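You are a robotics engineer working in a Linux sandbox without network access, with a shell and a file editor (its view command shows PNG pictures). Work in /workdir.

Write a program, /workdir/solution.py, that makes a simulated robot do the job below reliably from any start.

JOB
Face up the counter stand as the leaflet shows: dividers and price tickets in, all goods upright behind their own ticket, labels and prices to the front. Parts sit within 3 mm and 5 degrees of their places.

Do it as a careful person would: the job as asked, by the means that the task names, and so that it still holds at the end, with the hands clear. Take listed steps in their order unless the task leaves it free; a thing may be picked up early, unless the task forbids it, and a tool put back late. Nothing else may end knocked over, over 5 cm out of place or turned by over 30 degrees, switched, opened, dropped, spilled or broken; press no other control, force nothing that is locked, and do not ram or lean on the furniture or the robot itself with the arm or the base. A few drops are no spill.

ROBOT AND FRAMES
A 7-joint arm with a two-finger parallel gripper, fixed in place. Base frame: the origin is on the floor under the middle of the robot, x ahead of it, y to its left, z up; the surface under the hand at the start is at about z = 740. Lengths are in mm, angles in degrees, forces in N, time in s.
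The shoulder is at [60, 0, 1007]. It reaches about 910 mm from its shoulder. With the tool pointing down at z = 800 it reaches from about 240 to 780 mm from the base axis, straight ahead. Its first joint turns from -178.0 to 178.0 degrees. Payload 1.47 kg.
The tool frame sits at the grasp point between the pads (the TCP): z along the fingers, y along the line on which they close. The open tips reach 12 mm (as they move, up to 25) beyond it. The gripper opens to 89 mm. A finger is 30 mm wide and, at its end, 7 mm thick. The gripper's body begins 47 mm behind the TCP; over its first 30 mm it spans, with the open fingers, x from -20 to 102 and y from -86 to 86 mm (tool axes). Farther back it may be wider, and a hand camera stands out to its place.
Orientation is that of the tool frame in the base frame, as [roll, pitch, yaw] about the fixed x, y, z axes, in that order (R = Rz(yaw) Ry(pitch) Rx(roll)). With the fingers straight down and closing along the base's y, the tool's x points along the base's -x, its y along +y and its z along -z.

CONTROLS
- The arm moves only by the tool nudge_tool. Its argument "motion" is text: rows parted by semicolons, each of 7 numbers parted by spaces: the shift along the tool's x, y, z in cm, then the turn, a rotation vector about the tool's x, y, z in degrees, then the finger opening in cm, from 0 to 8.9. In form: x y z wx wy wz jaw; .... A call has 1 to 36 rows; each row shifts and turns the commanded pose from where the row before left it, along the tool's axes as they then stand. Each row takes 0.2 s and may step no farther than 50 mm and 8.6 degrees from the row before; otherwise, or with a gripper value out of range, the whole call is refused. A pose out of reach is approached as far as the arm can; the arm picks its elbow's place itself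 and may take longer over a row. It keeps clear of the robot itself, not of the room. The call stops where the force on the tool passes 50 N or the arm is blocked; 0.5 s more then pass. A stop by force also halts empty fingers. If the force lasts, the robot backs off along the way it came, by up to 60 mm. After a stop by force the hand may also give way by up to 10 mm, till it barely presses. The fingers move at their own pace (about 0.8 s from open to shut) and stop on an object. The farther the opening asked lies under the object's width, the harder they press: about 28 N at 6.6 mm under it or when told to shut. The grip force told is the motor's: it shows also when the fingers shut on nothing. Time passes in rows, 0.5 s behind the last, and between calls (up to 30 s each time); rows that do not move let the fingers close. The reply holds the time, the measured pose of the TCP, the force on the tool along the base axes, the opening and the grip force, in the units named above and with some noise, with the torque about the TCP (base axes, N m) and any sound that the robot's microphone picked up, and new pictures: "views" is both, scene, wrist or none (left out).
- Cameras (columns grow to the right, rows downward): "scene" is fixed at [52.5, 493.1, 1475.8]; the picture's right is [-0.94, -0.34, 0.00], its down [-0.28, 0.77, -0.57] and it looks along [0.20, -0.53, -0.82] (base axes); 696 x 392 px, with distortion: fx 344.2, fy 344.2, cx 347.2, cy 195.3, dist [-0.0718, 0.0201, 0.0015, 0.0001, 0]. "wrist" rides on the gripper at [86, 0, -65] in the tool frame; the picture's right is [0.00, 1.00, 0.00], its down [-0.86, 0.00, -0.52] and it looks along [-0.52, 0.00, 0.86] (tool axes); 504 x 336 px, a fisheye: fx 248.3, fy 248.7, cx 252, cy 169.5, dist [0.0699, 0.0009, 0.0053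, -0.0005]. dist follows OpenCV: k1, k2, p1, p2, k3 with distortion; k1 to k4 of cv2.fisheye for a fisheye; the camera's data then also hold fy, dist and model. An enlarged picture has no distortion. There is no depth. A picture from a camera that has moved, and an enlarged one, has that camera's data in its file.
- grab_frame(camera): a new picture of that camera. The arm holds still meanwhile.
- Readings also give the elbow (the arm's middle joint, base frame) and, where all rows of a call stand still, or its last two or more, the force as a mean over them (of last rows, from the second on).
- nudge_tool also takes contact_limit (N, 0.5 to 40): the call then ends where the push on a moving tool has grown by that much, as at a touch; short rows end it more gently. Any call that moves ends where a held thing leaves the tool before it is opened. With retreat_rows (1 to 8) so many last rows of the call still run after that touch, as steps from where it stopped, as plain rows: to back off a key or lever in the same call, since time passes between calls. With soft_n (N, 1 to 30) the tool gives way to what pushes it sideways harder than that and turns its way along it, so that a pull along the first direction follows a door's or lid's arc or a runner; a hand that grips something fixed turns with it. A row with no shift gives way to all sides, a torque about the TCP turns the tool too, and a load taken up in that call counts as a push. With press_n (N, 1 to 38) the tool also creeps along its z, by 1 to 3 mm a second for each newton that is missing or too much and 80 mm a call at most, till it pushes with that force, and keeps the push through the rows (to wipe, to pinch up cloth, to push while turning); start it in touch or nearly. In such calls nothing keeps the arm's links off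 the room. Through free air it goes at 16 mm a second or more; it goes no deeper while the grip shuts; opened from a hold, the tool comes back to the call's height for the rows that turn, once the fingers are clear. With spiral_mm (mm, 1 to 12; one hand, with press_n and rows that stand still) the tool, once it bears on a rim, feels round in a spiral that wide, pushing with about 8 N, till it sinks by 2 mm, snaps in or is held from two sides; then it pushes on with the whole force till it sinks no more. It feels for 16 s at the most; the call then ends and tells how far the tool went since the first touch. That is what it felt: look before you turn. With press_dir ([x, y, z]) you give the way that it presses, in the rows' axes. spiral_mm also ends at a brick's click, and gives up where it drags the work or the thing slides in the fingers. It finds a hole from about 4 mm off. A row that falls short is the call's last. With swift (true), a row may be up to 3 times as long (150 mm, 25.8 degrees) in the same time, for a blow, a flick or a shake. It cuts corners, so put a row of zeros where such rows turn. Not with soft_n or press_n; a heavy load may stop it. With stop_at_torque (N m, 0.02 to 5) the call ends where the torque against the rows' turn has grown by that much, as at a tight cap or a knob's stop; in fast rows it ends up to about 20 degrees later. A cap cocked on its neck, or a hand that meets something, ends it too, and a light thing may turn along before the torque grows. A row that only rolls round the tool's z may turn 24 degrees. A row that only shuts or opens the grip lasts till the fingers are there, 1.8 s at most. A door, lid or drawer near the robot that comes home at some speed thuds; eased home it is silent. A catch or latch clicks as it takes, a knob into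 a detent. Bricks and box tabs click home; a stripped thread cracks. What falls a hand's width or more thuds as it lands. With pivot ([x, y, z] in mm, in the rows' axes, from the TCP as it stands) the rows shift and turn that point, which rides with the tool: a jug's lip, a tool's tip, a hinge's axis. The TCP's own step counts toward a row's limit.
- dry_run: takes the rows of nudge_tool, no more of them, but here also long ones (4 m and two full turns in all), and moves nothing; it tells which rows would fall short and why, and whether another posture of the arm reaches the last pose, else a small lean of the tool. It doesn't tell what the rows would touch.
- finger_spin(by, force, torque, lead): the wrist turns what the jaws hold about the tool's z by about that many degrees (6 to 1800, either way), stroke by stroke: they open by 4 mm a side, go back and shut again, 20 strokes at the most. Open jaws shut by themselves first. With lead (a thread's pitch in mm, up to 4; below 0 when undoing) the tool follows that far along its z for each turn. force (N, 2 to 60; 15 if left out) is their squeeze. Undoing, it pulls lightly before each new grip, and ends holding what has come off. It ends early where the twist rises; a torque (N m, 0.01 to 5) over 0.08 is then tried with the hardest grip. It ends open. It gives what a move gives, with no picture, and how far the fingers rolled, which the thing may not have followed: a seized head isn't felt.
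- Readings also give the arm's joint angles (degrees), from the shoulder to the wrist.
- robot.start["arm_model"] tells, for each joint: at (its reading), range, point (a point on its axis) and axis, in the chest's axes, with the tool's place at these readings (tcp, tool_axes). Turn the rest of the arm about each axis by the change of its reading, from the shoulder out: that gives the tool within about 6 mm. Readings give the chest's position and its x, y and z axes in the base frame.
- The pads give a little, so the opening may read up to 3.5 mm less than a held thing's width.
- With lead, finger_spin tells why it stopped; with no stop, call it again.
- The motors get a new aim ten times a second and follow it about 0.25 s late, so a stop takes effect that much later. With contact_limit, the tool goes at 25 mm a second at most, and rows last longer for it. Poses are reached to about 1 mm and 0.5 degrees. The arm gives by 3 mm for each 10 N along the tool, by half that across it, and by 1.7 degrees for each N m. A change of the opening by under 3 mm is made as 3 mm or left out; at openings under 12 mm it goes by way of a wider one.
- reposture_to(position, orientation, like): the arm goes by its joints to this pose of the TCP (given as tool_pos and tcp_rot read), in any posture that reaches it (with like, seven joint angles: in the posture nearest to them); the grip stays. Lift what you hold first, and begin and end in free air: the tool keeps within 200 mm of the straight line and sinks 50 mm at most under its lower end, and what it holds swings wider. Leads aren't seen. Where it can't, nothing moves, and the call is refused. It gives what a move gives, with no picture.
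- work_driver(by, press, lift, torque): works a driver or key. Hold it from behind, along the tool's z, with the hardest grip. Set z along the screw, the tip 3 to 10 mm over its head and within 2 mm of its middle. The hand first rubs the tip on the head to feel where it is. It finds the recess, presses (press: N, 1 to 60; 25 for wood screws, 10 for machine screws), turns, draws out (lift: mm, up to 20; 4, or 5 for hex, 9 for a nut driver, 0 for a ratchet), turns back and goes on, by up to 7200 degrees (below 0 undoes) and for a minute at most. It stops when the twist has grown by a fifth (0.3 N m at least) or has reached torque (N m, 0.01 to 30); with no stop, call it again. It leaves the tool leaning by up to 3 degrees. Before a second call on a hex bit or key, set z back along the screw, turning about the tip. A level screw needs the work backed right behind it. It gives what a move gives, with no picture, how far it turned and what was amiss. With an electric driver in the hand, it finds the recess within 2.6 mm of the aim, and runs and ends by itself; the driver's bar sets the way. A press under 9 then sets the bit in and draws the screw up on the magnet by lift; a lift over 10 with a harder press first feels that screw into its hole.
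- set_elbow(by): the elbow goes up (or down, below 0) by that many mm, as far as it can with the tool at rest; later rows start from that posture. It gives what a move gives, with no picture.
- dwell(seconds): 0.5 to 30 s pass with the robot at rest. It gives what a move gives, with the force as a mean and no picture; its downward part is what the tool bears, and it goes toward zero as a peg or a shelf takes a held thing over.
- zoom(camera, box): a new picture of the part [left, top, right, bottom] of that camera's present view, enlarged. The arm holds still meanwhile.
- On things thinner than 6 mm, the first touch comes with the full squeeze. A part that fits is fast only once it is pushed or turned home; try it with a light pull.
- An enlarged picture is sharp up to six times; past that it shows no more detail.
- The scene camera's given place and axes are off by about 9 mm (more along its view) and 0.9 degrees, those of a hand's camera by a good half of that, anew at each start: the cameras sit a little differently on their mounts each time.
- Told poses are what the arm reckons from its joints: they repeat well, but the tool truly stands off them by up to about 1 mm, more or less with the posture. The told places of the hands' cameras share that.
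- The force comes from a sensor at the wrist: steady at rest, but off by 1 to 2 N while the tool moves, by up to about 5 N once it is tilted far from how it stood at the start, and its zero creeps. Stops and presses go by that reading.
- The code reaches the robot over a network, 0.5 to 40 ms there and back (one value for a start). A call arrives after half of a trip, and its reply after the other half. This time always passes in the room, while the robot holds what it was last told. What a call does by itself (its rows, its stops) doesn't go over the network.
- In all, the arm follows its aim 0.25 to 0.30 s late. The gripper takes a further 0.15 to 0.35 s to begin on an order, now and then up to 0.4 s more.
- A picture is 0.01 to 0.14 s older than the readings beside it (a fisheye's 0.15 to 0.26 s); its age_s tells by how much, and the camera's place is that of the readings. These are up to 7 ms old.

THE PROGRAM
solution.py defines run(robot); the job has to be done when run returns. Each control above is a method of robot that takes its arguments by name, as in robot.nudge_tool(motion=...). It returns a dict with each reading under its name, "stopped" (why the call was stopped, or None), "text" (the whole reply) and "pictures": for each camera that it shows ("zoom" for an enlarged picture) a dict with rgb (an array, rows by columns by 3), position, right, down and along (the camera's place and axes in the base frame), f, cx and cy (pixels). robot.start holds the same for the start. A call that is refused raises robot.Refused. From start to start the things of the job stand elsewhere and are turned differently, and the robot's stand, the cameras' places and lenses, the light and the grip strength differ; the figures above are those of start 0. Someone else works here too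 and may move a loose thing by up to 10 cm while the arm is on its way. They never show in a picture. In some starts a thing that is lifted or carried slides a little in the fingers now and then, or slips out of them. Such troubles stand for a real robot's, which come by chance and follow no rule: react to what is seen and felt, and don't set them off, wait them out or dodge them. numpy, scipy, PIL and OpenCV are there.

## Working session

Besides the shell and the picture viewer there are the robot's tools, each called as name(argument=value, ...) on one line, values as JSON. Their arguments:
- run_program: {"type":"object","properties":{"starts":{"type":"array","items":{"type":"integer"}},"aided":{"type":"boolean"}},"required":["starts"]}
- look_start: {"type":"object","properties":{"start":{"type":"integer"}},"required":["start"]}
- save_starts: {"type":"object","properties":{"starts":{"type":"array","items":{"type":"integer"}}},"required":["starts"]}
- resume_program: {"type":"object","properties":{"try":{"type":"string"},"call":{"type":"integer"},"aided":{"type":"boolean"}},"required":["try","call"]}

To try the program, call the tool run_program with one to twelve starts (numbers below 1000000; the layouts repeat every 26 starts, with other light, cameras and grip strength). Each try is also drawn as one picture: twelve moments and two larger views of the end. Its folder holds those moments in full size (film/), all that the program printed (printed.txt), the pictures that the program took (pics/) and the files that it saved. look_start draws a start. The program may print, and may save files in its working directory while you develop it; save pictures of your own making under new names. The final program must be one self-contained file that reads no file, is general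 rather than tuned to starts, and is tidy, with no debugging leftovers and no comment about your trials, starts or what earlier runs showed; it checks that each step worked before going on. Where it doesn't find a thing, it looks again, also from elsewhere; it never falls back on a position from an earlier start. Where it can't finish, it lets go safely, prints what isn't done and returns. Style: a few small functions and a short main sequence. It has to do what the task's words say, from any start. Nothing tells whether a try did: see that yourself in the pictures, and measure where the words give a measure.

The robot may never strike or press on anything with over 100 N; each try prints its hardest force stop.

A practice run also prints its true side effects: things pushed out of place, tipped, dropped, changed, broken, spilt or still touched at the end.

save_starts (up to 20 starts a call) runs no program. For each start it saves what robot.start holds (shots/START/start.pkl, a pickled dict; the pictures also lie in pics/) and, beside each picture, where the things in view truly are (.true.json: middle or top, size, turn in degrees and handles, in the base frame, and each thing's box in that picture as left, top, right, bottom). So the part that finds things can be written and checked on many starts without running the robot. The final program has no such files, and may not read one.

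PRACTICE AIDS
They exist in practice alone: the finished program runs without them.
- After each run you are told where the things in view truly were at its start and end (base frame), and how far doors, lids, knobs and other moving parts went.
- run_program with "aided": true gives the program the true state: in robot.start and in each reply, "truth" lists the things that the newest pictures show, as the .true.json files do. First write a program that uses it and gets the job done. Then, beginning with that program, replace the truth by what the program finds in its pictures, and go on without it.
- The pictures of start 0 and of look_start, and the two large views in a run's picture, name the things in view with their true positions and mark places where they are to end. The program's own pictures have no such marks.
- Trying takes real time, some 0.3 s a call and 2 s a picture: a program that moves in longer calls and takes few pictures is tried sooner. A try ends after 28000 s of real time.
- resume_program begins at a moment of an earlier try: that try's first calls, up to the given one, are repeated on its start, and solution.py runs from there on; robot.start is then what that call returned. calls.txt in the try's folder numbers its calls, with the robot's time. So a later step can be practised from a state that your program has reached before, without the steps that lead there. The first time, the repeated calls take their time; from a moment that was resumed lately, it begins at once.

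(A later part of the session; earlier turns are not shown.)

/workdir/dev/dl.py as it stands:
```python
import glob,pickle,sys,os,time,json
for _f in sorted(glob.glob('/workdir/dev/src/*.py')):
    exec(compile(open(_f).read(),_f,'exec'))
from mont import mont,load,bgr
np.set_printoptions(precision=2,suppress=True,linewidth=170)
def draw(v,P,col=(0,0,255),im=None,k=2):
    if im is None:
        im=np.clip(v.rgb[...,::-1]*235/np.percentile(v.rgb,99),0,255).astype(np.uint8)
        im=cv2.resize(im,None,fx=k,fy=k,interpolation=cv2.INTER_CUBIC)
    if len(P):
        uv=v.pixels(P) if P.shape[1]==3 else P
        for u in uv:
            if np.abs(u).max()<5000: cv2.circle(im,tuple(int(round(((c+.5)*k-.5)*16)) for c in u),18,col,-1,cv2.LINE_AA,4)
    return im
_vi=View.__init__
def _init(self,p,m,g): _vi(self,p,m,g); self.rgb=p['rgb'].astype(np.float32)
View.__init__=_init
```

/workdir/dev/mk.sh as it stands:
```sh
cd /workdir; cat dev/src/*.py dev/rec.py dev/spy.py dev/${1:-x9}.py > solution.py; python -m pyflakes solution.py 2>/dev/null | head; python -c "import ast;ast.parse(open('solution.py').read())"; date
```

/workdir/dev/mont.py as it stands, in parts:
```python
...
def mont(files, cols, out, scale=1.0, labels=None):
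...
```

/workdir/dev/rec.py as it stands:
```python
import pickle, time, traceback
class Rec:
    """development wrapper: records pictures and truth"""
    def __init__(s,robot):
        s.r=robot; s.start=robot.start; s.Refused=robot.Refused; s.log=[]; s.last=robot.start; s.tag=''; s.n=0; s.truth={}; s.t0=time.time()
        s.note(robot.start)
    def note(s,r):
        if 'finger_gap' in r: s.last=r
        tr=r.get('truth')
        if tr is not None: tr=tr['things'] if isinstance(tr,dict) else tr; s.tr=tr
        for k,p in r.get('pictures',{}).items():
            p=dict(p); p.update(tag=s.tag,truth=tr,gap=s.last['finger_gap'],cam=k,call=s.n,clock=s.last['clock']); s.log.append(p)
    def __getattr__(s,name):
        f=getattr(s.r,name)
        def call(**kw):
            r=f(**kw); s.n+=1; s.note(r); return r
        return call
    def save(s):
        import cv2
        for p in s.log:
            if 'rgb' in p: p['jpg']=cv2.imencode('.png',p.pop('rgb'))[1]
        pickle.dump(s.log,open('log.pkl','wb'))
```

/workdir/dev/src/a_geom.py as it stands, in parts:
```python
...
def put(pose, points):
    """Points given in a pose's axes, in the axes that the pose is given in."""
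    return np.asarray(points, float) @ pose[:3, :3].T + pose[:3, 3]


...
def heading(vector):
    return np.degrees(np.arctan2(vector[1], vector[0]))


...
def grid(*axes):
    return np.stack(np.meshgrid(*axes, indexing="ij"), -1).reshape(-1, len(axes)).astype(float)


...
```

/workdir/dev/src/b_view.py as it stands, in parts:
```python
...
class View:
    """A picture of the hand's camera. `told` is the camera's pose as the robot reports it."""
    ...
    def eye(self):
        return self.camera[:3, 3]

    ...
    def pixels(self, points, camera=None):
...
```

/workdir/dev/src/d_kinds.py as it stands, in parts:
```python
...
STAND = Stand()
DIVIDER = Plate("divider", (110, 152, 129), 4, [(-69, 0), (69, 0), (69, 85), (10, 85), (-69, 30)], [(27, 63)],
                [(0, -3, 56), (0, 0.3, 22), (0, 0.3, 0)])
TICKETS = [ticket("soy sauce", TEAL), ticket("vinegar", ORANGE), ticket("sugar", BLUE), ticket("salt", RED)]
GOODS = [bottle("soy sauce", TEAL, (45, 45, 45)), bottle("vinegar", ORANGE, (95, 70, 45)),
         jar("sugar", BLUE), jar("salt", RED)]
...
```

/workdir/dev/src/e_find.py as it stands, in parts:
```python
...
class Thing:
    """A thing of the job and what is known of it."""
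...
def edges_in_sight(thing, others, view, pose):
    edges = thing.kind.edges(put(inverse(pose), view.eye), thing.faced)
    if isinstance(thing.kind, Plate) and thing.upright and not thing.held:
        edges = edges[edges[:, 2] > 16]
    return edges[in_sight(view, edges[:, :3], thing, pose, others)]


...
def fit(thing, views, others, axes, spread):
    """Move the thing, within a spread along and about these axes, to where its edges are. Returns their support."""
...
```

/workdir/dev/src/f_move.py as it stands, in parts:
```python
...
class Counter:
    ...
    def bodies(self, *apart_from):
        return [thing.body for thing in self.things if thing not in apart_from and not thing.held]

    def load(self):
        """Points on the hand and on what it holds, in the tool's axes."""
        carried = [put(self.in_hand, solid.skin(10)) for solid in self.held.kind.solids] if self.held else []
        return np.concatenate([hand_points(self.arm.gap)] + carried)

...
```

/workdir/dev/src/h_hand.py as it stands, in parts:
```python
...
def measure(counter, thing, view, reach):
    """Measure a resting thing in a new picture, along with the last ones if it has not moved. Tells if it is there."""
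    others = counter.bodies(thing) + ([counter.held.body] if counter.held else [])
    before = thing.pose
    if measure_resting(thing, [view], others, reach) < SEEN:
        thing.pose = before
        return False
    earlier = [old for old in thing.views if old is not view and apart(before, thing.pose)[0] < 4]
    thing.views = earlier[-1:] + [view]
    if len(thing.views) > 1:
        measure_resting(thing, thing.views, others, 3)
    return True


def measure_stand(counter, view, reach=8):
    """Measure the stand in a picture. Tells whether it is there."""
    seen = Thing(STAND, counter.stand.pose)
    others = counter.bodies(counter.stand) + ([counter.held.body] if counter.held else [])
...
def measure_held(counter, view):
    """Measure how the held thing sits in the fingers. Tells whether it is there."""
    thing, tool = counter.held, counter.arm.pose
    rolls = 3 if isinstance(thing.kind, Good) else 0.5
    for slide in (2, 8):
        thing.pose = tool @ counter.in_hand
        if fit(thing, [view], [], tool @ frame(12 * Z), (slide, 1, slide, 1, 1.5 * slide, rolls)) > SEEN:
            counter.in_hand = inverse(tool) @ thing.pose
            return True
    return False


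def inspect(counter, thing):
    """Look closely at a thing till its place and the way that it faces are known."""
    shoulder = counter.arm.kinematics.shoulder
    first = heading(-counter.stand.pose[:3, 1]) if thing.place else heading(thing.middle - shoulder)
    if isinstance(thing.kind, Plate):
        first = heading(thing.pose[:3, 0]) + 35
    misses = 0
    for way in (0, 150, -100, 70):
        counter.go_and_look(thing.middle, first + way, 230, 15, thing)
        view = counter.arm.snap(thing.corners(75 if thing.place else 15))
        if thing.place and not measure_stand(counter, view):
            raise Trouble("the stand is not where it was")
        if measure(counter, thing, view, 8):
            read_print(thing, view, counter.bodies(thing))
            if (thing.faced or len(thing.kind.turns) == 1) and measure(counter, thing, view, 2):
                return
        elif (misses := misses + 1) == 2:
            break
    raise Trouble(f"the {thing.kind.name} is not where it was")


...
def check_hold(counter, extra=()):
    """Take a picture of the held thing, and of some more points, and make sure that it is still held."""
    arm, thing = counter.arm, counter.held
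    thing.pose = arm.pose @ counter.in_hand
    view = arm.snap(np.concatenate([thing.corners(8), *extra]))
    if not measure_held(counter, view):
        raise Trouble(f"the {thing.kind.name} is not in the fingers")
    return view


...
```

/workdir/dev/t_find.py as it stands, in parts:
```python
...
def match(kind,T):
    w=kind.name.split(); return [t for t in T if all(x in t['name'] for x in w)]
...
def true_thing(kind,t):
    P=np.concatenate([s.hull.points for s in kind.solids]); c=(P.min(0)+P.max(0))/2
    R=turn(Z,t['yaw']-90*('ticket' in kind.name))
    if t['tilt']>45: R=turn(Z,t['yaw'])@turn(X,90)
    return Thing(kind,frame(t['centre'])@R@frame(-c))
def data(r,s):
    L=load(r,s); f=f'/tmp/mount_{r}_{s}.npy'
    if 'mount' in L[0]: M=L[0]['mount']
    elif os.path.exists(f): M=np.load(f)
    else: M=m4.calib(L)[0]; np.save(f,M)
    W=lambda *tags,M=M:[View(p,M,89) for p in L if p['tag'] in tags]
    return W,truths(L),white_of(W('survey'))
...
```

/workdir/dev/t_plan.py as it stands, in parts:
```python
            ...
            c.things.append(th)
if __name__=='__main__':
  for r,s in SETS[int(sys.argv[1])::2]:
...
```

run_program(starts=[27], aided=true)

```text
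start 27: the program ran to its end; ended at 85 s after 62 calls; force stops 0; side effects: fu divider2 is still touched; picture: runs/016_start27/film.png
truly, at the start (base frame, mm): counter stand middle [340.0, 484.0, 802.0], turned -53.0 degrees; lane divider middle [123.0, 368.0, 787.0], turned 47.0 degrees; lane divider middle [148.0, 394.0, 787.0], turned 47.0 degrees; lane divider middle [173.0, 420.0, 787.0], turned 47.0 degrees; soy sauce price ticket middle [308.0, 284.0, 764.0], turned -43.0 degrees; small soy sauce bottle middle [14.0, 580.0, 767.0], turned 45.0 degrees; small soy sauce bottle middle [527.0, 209.0, 819.0], turned 125.0 degrees; vinegar price ticket middle [213.0, 291.0, 764.0], turned -43.0 degrees; small vinegar bottle middle [81.0, 654.0, 819.0], turned -120.0 degrees; small vinegar bottle middle [453.0, 141.0, 767.0], turned -135.0 degrees; sugar price ticket middle [267.0, 240.0, 764.0], turned -43.0 degrees; small sugar jar middle [126.0, 590.0, 795.0], turned 91.0 degrees; small sugar jar middle [467.0, 268.0, 795.0], turned 175.0 degrees; salt price ticket middle [254.0, 335.0, 764.0], turned -43.0 degrees; small salt jar middle [22.0, 713.0, 795.0], turned 85.0 degrees; small salt jar middle [586.0, 149.0, 795.0], turned -100.0 degrees
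truly, at the end (base frame, mm): counter stand middle [340.0, 484.0, 802.0], turned -53.0 degrees; lane divider middle [123.0, 368.0, 787.0], turned 47.0 degrees; lane divider middle [148.0, 394.0, 787.0], turned 47.0 degrees; lane divider middle [303.0, 540.0, 846.0], turned -53.0 degrees; soy sauce price ticket middle [308.0, 284.0, 764.0], turned -43.0 degrees; small soy sauce bottle middle [14.0, 580.0, 767.0], turned 45.0 degrees; small soy sauce bottle middle [527.0, 209.0, 819.0], turned 125.0 degrees; vinegar price ticket middle [213.0, 291.0, 764.0], turned -43.0 degrees; small vinegar bottle middle [81.0, 654.0, 819.0], turned -120.0 degrees; small vinegar bottle middle [453.0, 141.0, 767.0], turned -135.0 degrees; sugar price ticket middle [267.0, 240.0, 764.0], turned -43.0 degrees; small sugar jar middle [126.0, 590.0, 795.0], turned 91.0 degrees; small sugar jar middle [467.0, 268.0, 795.0], turned 175.0 degrees; salt price ticket middle [254.0, 335.0, 764.0], turned -43.0 degrees; small salt jar middle [22.0, 713.0, 795.0], turned 85.0 degrees; small salt jar middle [586.0, 149.0, 795.0], turned -100.0 degrees
divider 1: the divider is not in the fingers
Traceback (most recent call last):
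  File "solution.py", line 1338, in run
    for place in PLACES: fill(c,place)
                         ~~~~^^^^^^^^^
  File "solution.py", line 1261, in fill
    leave(counter, move)
    ~~~~~^^^^^^^^^^^^^^^
  File "solution.py", line 1231, in leave
    view = check_hold(counter, [put(goal(), grid((-70, 70), (-70, 70), [0]))])
  File "solution.py", line 1215, in check_hold
    raise Trouble(f"the {thing.kind.name} is not in the fingers")
<run_path>.Trouble: the divider is not in the fingers
```

```bash
cd /workdir; cat runs/016_start27/log.txt | cut -c1-170 | head -120
```

```text
    55 #42   p14     measure divider True 0.57  err [-2.8 -0.  -2.2] yaw 1.9 tilt 0.0/0
    55 #42   p14     measure divider True 0.60  err [-2.9 -0.  -2.3] yaw 1.9 tilt 0.0/0
    55 #42   p14   PLAN divider 1 direct lean 0 side 90
    63 #48   p15     measure divider True 0.73 0.78  err [-0.6 -0.6 -1.4] yaw -0.3 tilt 0.0/0
    68 #50   p15     lower 0.0 off [-0.1  0.4  0.9] [-0.2  0.1  0. ] F [0.  0.1 0.2] 
    73 #54   p16     held True 0.80 gap 4.0 slid [ 0.3 -0.2 -1.4 -0.4 -0.  -0. ] err [-0.2 -0.3 -1.2] yaw -0.3 tilt 0.6/0
    79 #59   p17     held True 0.83 gap 4.0 slid [-0.2  0.  -1.6 -0.3  0.2  0. ] err [ 0.7 -0.7 -1.3] yaw -0.4 tilt 0.2/0
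    79 #59   p17     stand True 0.67 err [ 1.  -0.6 -0.6] yaw -0.5 tilt 0.1/0
    85 #61   p17     lower 0.0 off [-0.1 -0.1 -0.6] [ 0.2  0.1 -0.1] F [ 0.   0.  -0.8] 
    85 #62   p18     held False 0.39 0.34 gap 4.0 slid [-0.2  0.  -1.6 -0.3  0.2  0. ] err [-0.5 -2.9 -0.6] yaw -0.4 tilt 1.8/0
```

```bash
cd /workdir/dev; cat > vw.py <<'E'
# python vw.py run start p1 p2 ... : pictures with the fitted edges
from dl import *
KN={k.name:k for k in [STAND,DIVIDER]+TICKETS+GOODS}
def things_of(p):
    out={}
    for name,pose,held,faced in p.get('fits',[]):
        th=Thing(KN[name],pose); th.held,th.faced=held,faced; out[name]=th
    return list(out.values())
def overlay(L,i,k=1.25):
    p=L[i]; v=View(p,L[0].get('mount',np.eye(4)),round(p['gap'])); T=things_of(p); im=draw(v,np.zeros((0,3)),k=k)
    for th in T:
        E=edges_in_sight(th,[o.body for o in T if o is not th],v,th.pose)
        for u in v.pixels(put(th.pose,E[:,:3])): cv2.circle(im,tuple(int(round(((c+.5)*k-.5)*16)) for c in u),12,(0,0,255) if th.kind is STAND else (255,0,255),-1,cv2.LINE_AA,4)
    return im
if __name__=='__main__':
    L=load(int(sys.argv[1]),sys.argv[2]); I=list(map(int,sys.argv[3:])); n=len(I)
    mont([overlay(L,i,1.25 if n<7 else 0.95) for i in I],min(n,3) if n<7 else 4,'/workdir/dev/a.png',1,I)
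E
python vw.py 16 27 14 15 16 17 18
```

```text
(no output)
```

View /workdir/dev/a.png

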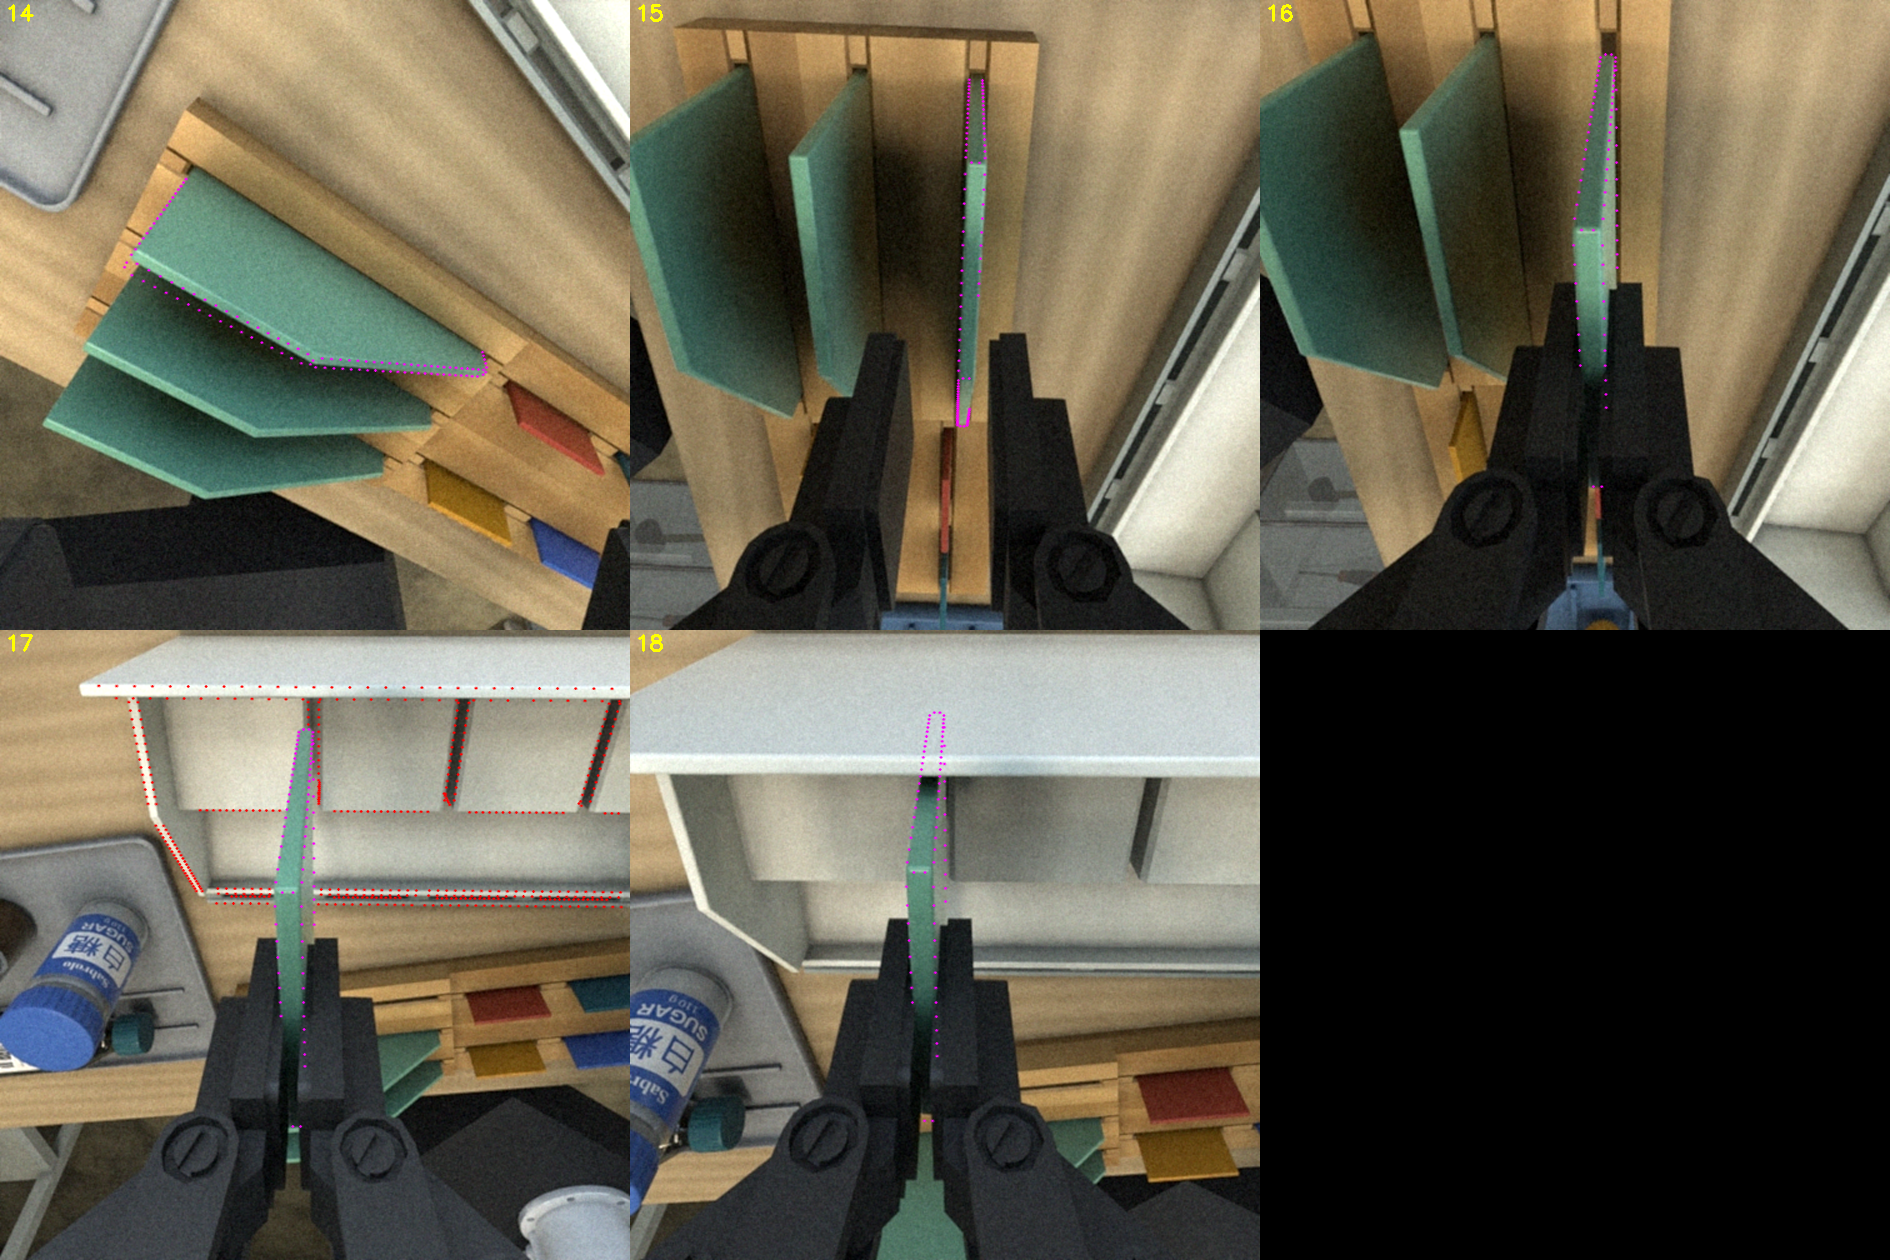

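```bash
cd /workdir; python - <<'E'
p='/workdir/dev/src/h_hand.py'; s=open(p).read()
s=s.replace("if fit(thing, [view], [], tool @","if fit(thing, [view], counter.bodies(), tool @")
s=s.replace('''            return True
    return False


def inspect''','''            return True
    thing.pose = tool @ counter.in_hand
    return False


def inspect''')
s=s.replace("if not measure_held(counter, view):","if not measure_held(counter, view) and arm.reading[\"finger_gap\"] < 1.5:")
s=s.replace("first = heading(thing.pose[:3, 0]) + 35","first = heading(thing.pose[:3, 0]) + (20 if thing.kind.price else 70)")
open(p,'w').write(s)
E
sh dev/mk.sh
```

```text
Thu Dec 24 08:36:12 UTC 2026
```

run_program(starts=[27], aided=true)

```text
start 27: the program ran to its end; ended at 90 s after 64 calls; force stops 0; side effects: fu divider2 is still touched; picture: runs/017_start27/film.png
truly, at the start (base frame, mm): counter stand middle [340.0, 484.0, 802.0], turned -53.0 degrees; lane divider middle [123.0, 368.0, 787.0], turned 47.0 degrees; lane divider middle [148.0, 394.0, 787.0], turned 47.0 degrees; lane divider middle [173.0, 420.0, 787.0], turned 47.0 degrees; soy sauce price ticket middle [308.0, 284.0, 764.0], turned -43.0 degrees; small soy sauce bottle middle [14.0, 580.0, 767.0], turned 45.0 degrees; small soy sauce bottle middle [527.0, 209.0, 819.0], turned 125.0 degrees; vinegar price ticket middle [213.0, 291.0, 764.0], turned -43.0 degrees; small vinegar bottle middle [81.0, 654.0, 819.0], turned -120.0 degrees; small vinegar bottle middle [453.0, 141.0, 767.0], turned -135.0 degrees; sugar price ticket middle [267.0, 240.0, 764.0], turned -43.0 degrees; small sugar jar middle [126.0, 590.0, 795.0], turned 91.0 degrees; small sugar jar middle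 [467.0, 268.0, 795.0], turned 175.0 degrees; salt price ticket middle [254.0, 335.0, 764.0], turned -43.0 degrees; small salt jar middle [22.0, 713.0, 795.0], turned 85.0 degrees; small salt jar middle [586.0, 149.0, 795.0], turned -100.0 degrees
truly, at the end (base frame, mm): counter stand middle [340.0, 484.0, 802.0], turned -53.0 degrees; lane divider middle [123.0, 368.0, 787.0], turned 47.0 degrees; lane divider middle [148.0, 394.0, 787.0], turned 47.0 degrees; lane divider middle [305.0, 543.0, 795.0], turned -54.0 degrees; soy sauce price ticket middle [308.0, 284.0, 764.0], turned -43.0 degrees; small soy sauce bottle middle [14.0, 580.0, 767.0], turned 45.0 degrees; small soy sauce bottle middle [527.0, 209.0, 819.0], turned 125.0 degrees; vinegar price ticket middle [213.0, 291.0, 764.0], turned -43.0 degrees; small vinegar bottle middle [81.0, 654.0, 819.0], turned -120.0 degrees; small vinegar bottle middle [453.0, 141.0, 767.0], turned -135.0 degrees; sugar price ticket middle [267.0, 240.0, 764.0], turned -43.0 degrees; small sugar jar middle [126.0, 590.0, 795.0], turned 91.0 degrees; small sugar jar middle [467.0, 268.0, 795.0], turned 175.0 degrees; salt price ticket middle [254.0, 335.0, 764.0], turned -43.0 degrees; small salt jar middle [22.0, 713.0, 795.0], turned 85.0 degrees; small salt jar middle [586.0, 149.0, 795.0], turned -100.0 degrees
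divider 1: the divider met something on its way in
Traceback (most recent call last):
  File "solution.py", line 1339, in run
    for place in PLACES: fill(c,place)
                         ~~~~^^^^^^^^^
  File "solution.py", line 1262, in fill
    leave(counter, move)
    ~~~~~^^^^^^^^^^^^^^^
  File "solution.py", line 1237, in leave
    raise Trouble(f"the {thing.kind.name} met something on its way in")
<run_path>.Trouble: the divider met something on its way in
```

```bash
cd /workdir; cat runs/017_start27/log.txt | cut -c1-170 | head -130
```

```text
    56 #42   p14     measure divider True 0.89  err [-1.2 -2.  -2.8] yaw 0.3 tilt 0.0/0
    56 #42   p14     measure divider True 0.91  err [-1.2 -2.1 -2.9] yaw 0.4 tilt 0.0/0
    56 #42   p14   PLAN divider 1 direct lean 0 side 90
    60 #45   p15     measure divider True 0.73 0.70  err [-0.6 -1.2 -2.9] yaw -0.5 tilt 0.0/0
    65 #47   p15     lower 0.0 off [0.1 0.1 0.4] [0.3 0.1 0.1] F [-0.1  0.   0. ] 
    70 #51   p16     held True 0.76 gap 4.0 slid [-0.9 -0.7 -1.  -0.6  0.5 -0.1] err [-0.7 -1.9 -3.6] yaw 0.5 tilt 0.7/0
    76 #56   p17     held True 0.81 gap 4.0 slid [-1.2  0.1 -1.  -0.3  0.7  0. ] err [ 0.6 -1.6 -3.1] yaw 0.4 tilt 0.5/1
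    76 #56   p17     stand True 0.69 err [ 1.  -0.5 -0.1] yaw -0.7 tilt 0.1/0
    82 #58   p17     lower 0.0 off [ 0.  -0.5 -0.2] [-0.1 -0.1 -0.1] F [ 0.  -0.2 -0.6] 
    82 #59   p18     held True 0.67 gap 4.0 slid [-1.3  0.3 -1.2 -0.1  0.5 -0. ] err [ 0.5 -1.7 -3.2] yaw 0.4 tilt 0.4/1
    82 #59   p18     stand True 0.67 err [ 0.8 -0.6 -0.1] yaw -0.7 tilt 0.1/0
    87 #61   p18     lower 0.0 off [-1.2 -0.5  0.3] [ 0.1 -0.4 -0.1] F [-0.2 -0.3 -0.2] 
    87 #62   p19     held True 0.80 gap 4.0 slid [-1.7  0.1 -2.  -0.2  0.3 -0. ] err [ 0.4 -2.9 -2.1] yaw 0.4 tilt 0.6/1
    87 #62   p19     stand True 0.57 err [ 1.1 -0.8 -0.1] yaw -0.8 tilt 0.1/0
    90 #64   p19     lower 4.7 off [-1.4 -0.7 -4.7] [-0.4 -0.1  0.1] F [-1.1 -1.1  0.6] stopped in row 5: the force on the tool changed by as much as was asked; the comma
```

```bash
cd /workdir/dev; python vw.py 17 27 14 15 16 17 18 19; tail -4 ../runs/017_start27/calls.txt | cut -c1-400
```

```text
61 86.7 s nudge_tool
62 86.7 s zoom
63 88.7 s nudge_tool
64 90.2 s nudge_tool
```

View /workdir/dev/a.png

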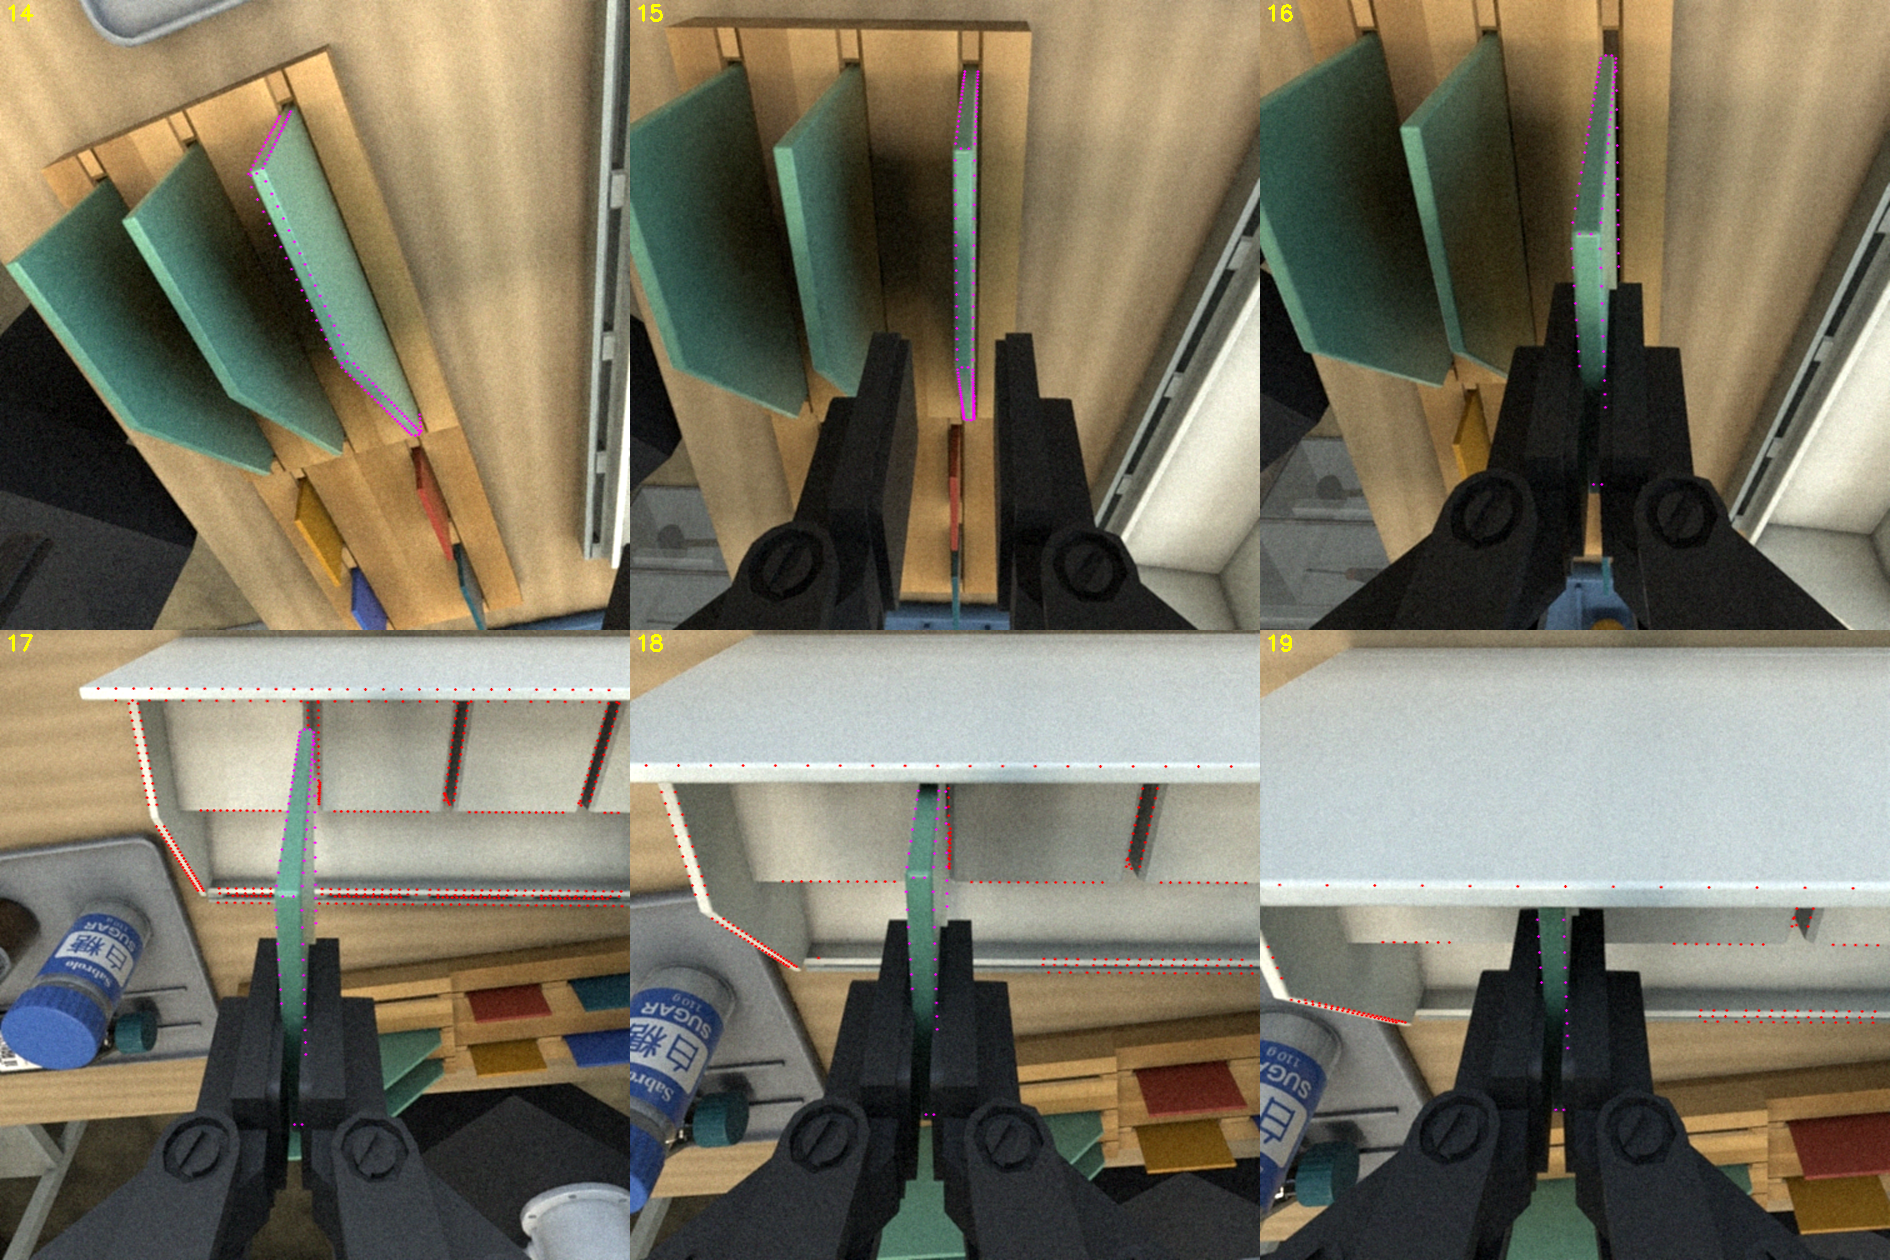

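```bash
cd /workdir; cat > dev/xa.py <<'E'
def run(robot):
    print(robot.start['text'][:700])
    def tr():
        r=robot.grab_frame(camera='wrist'); T=r['truth']; T=T['things'] if isinstance(T,dict) else T
        return [(t['centre'],t['yaw'],t['tilt']) for t in T if t['centre'][1]>470 and ('divider' in t['name'] or 'stand' in t['name'])]
    for k in range(10):
        r=robot.nudge_tool(motion='0 0 0.1 0 0 0 0; 0 0 0 0 0 0 0; 0 0 0 0 0 0 0; 0 0 0 0 0 0 0')
        print(r['tool_pos'],r['wrist_force'],r['wrist_torque'])
        if abs(r['wrist_force'][2])>14: break
    print(tr())
    r=robot.nudge_tool(motion='; '.join(['0 0 0 0 0 0 1.4']*5)); print(r['tool_pos'],r['wrist_force'],r['finger_gap'],tr())
E
cat dev/xa.py > solution.py
```

```text
(no output)
```

resume_program(try="017_start27", call=64, aided=true)

```text
start 27: the program ran to its end; ended at 105 s after 12 calls; force stops 0; side effects: none; picture: runs/018_start27/film.png
truly, at the start (base frame, mm): counter stand middle [340.0, 484.0, 802.0], turned -53.0 degrees; lane divider middle [123.0, 368.0, 787.0], turned 47.0 degrees; lane divider middle [148.0, 394.0, 787.0], turned 47.0 degrees; lane divider middle [173.0, 420.0, 787.0], turned 47.0 degrees; soy sauce price ticket middle [308.0, 284.0, 764.0], turned -43.0 degrees; small soy sauce bottle middle [14.0, 580.0, 767.0], turned 45.0 degrees; small soy sauce bottle middle [527.0, 209.0, 819.0], turned 125.0 degrees; vinegar price ticket middle [213.0, 291.0, 764.0], turned -43.0 degrees; small vinegar bottle middle [81.0, 654.0, 819.0], turned -120.0 degrees; small vinegar bottle middle [453.0, 141.0, 767.0], turned -135.0 degrees; sugar price ticket middle [267.0, 240.0, 764.0], turned -43.0 degrees; small sugar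 jar middle [126.0, 590.0, 795.0], turned 91.0 degrees; small sugar jar middle [467.0, 268.0, 795.0], turned 175.0 degrees; salt price ticket middle [254.0, 335.0, 764.0], turned -43.0 degrees; small salt jar middle [22.0, 713.0, 795.0], turned 85.0 degrees; small salt jar middle [586.0, 149.0, 795.0], turned -100.0 degrees
truly, at the end (base frame, mm): counter stand middle [340.0, 484.0, 802.0], turned -53.0 degrees; lane divider middle [123.0, 368.0, 787.0], turned 47.0 degrees; lane divider middle [148.0, 394.0, 787.0], turned 47.0 degrees; lane divider middle [306.0, 543.0, 794.0], turned -54.0 degrees; soy sauce price ticket middle [308.0, 284.0, 764.0], turned -43.0 degrees; small soy sauce bottle middle [14.0, 580.0, 767.0], turned 45.0 degrees; small soy sauce bottle middle [527.0, 209.0, 819.0], turned 125.0 degrees; vinegar price ticket middle [213.0, 291.0, 764.0], turned -43.0 degrees; small vinegar bottle middle [81.0, 654.0, 819.0], turned -120.0 degrees; small vinegar bottle middle [453.0, 141.0, 767.0], turned -135.0 degrees; sugar price ticket middle [267.0, 240.0, 764.0], turned -43.0 degrees; small sugar jar middle [126.0, 590.0, 795.0], turned 91.0 degrees; small sugar jar middle [467.0, 268.0, 795.0], turned 175.0 degrees; salt price ticket middle [254.0, 335.0, 764.0], turned -43.0 degrees; small salt jar middle [22.0, 713.0, 795.0], turned 85.0 degrees; small salt jar middle [586.0, 149.0, 795.0], turned -100.0 degrees
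clock: 90.2
tool_pos: [326.6, 557.9, 836.2]
tcp_rot: [179.8, 0.4, 36.0]
wrist_force: [-1.1, -1.1, 0.6]
wrist_torque: [0.06, -0.01, 0.0]
finger_gap: 4.0
gripper_force: 25.1
joint angles: [64.3, 36.7, 0.2, 87.3, -0.1, 56.5, 28.5]
elbow: [154.1, 196.0, 1211.0]
joints allow a turn about the tool's z of: [170.0, -230.0]
chest position: [0.1, -0.0, 1007.1]
chest axes: [[1.0, 0.0, 0.0], [0.0, 1.0, 0.0], [0.0, 0.0, 1.0]]
stopped in row 5: the force on the tool changed by as much as was asked; the commanded pose now lies on the row's line, as far along as the tool got
[326.5, 558.0, 836.0] [-0.9, -0.7, 2.4] [0.06, -0.09, 0.0]
[326.5, 558.1, 835.9] [-1.3, -1.4, 3.8] [0.05, -0.14, -0.02]
[326.4, 558.3, 835.8] [-1.9, -2.7, 5.4] [0.09, -0.19, -0.04]
[326.3, 558.4, 835.7] [-2.2, -3.7, 7.0] [0.06, -0.19, -0.02]
[326.3, 558.4, 835.7] [-2.5, -4.5, 8.6] [0.01, -0.16, -0.01]
[326.4, 558.8, 835.5] [-3.1, -5.4, 10.2] [0.0, -0.18, 0.0]
[326.4, 558.8, 835.5] [-3.4, -6.2, 11.5] [-0.03, -0.16, 0.02]
[326.4, 558.9, 835.5] [-3.9, -6.9, 13.4] [-0.09, -0.16, 0.03]
[326.4, 559.0, 835.5] [-4.3, -7.8, 14.7] [-0.1, -0.14, 0.04]
[([340.0, 484.0, 802.0], -53.0, 0), ([305.0, 544.0, 794.0], -54.0, 0)]
[326.4, 558.7, 835.6] [0.0, 0.0, 0.0] 14.0 [([340.0, 484.0, 802.0], -53.0, 0), ([306.0, 543.0, 794.0], -54.0, 0)]
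```

```bash
cd /workdir; ls runs/018_start27 runs/018_start27/film; python -c "
import cv2
im=cv2.imread('runs/018_start27/film.png'); print(im.shape)"; cat shots/0/pics/*scene.true.json | head -c 1500
```

```text
runs/018_start27:
calls.txt
film
film.png
pics
printed.txt
solution.py

runs/018_start27/film:
00_0s.png
01_12s.png
02_17s.png
03_31s.png
04_47s.png
05_53s.png
06_65s.png
07_70s.png
08_82s.png
09_94s.png
10_100s.png
11_105s.png
(1000, 1280, 3)
{"time_s": 0.0, "things": [{"name": "counter stand", "centre": [510.0, 126.0, 802.0], "size": [280.0, 160.0, 125.0], "yaw": -88.0, "tilt": 0, "foot_top_z": [740.0, 865.0], "box": [148, 121, 279, 256]}, {"name": "lane divider", "centre": [291.0, 218.0, 787.0], "size": [4.0, 138.0, 85.0], "yaw": 4.0, "tilt": 0, "foot_top_z": [745.0, 830.0], "box": [270, 225, 300, 283]}, {"name": "lane divider", "centre": [327.0, 221.0, 787.0], "size": [4.0, 138.0, 85.0], "yaw": 4.0, "tilt": 0, "foot_top_z": [745.0, 830.0], "box": [254, 221, 286, 279]}, {"name": "lane divider", "centre": [363.0, 224.0, 787.0], "size": [4.0, 138.0, 85.0], "yaw": 4.0, "tilt": 0, "foot_top_z": [745.0, 830.0], "box": [238, 218, 272, 274]}, {"name": "soy sauce price ticket", "centre": [372.0, 32.0, 764.0], "size": [52.0, 3.0, 38.0], "yaw": -86.0, "tilt": 0, "foot_top_z": [745.0, 783.0], "box": [286, 169, 295, 191]}, {"name": "small soy sauce bottle", "centre": [370.0, 450.0, 767.0], "size": [46.0, 46.0, 150.0], "yaw": 0.0, "tilt": 90, "foot_top_z": [735.0, 798.0], "box": [168, 302, 229, 386]}, {"name": "small soy sauce bottle", "centre": [470.0, -175.0, 819.0], "size": [46.0, 46.0, 150.0], "yaw": 80.0, "tilt": 0, "foot_top_z": [744.0, 894.0], "box": [278, 80, 299, 129]}, {"name": "vinegar price ticket", "centre": [306.0, 101.0, 764.0], "size": [52.0, 3.0, 38.0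], "yaw": -86.0, "tilt": 0, "foot_top_z": [745.0, 783.0], "box": [299, 196, 308, 221]}, {"name": "small vinegar bottle", "centre": [470.0, 455.0, 819.0], "size"
```

View /workdir/runs/018_start27/film.png

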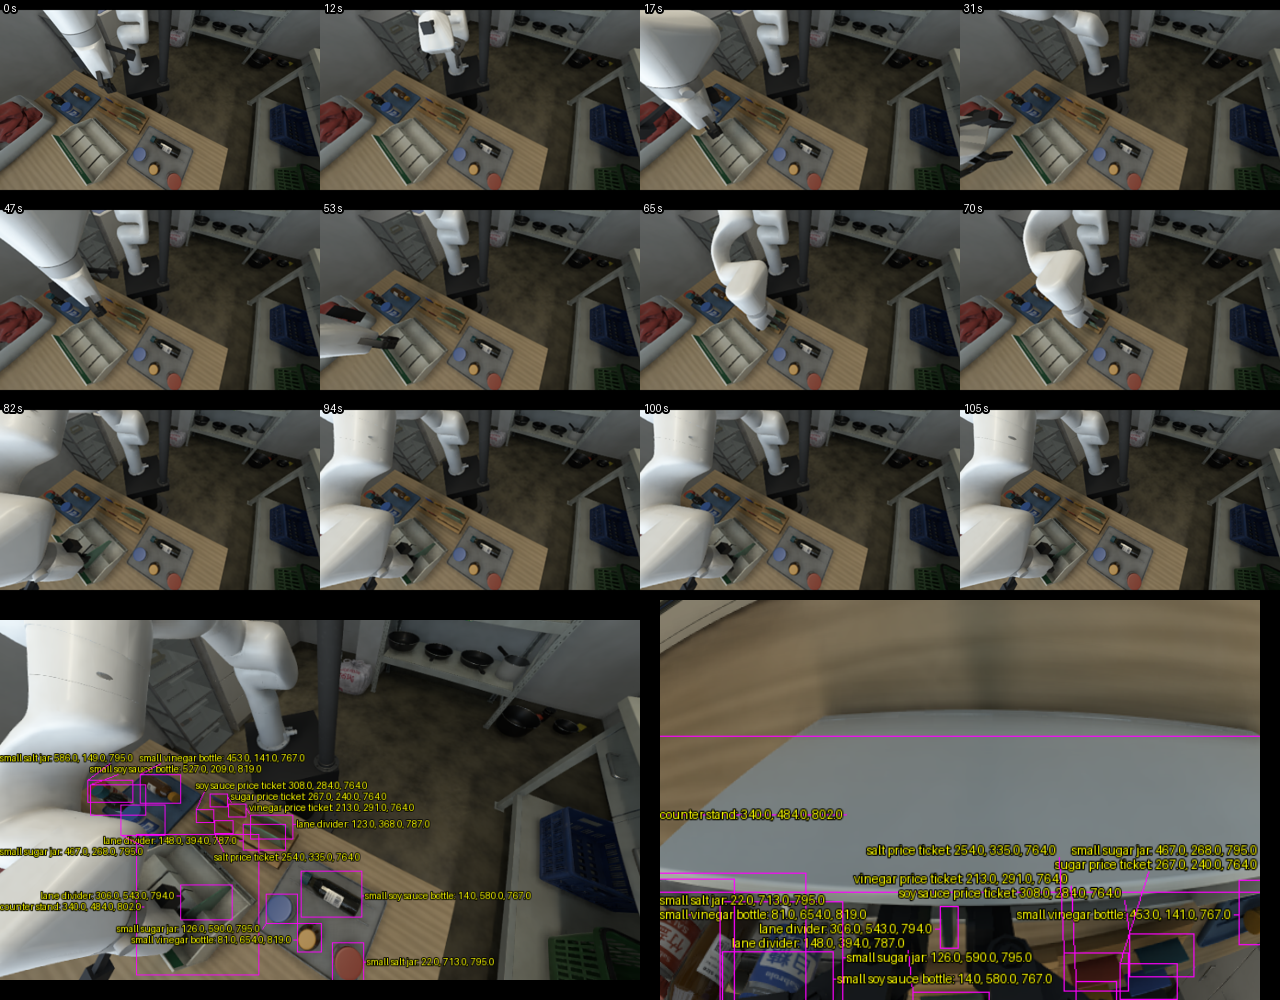

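```bash
cd /workdir/dev; cat > v1.py <<'E'
from t_find import *
ims=[]
for r,s in ((14,36),(14,29)):
  W,T,white=data(r,s); S=true_thing(STAND,match(STAND,T)[0]); V=W('cal'); fit(S,V,[],S.pose,(2,2,1,.1,.1,1))
  for v in (V[2],V[1],V[4]):
    k=5; im=draw(v,np.zeros((0,3)),k=k)
    for z,col in ((6,(0,0,255)),(12,(255,0,0))):
        im=draw(v,put(S.pose,np.r_[grid(range(-130,131,8),[6],[z]),grid((-136.4,136.4),range(-60,6,8),[z]),grid(range(-130,131,8),[-63.8],[z])]),col,im,k)
    u=(v.pixels(put(S.pose,(68 if v is not V[1] else -90,-35,10)))*k).astype(int); x,y=np.clip(u-320,0,504*k-640); ims.append(im[y:y+640,x:x+640])
mont(ims,3,'a.png',1)
E
python v1.py
```

```text
(no output)
```

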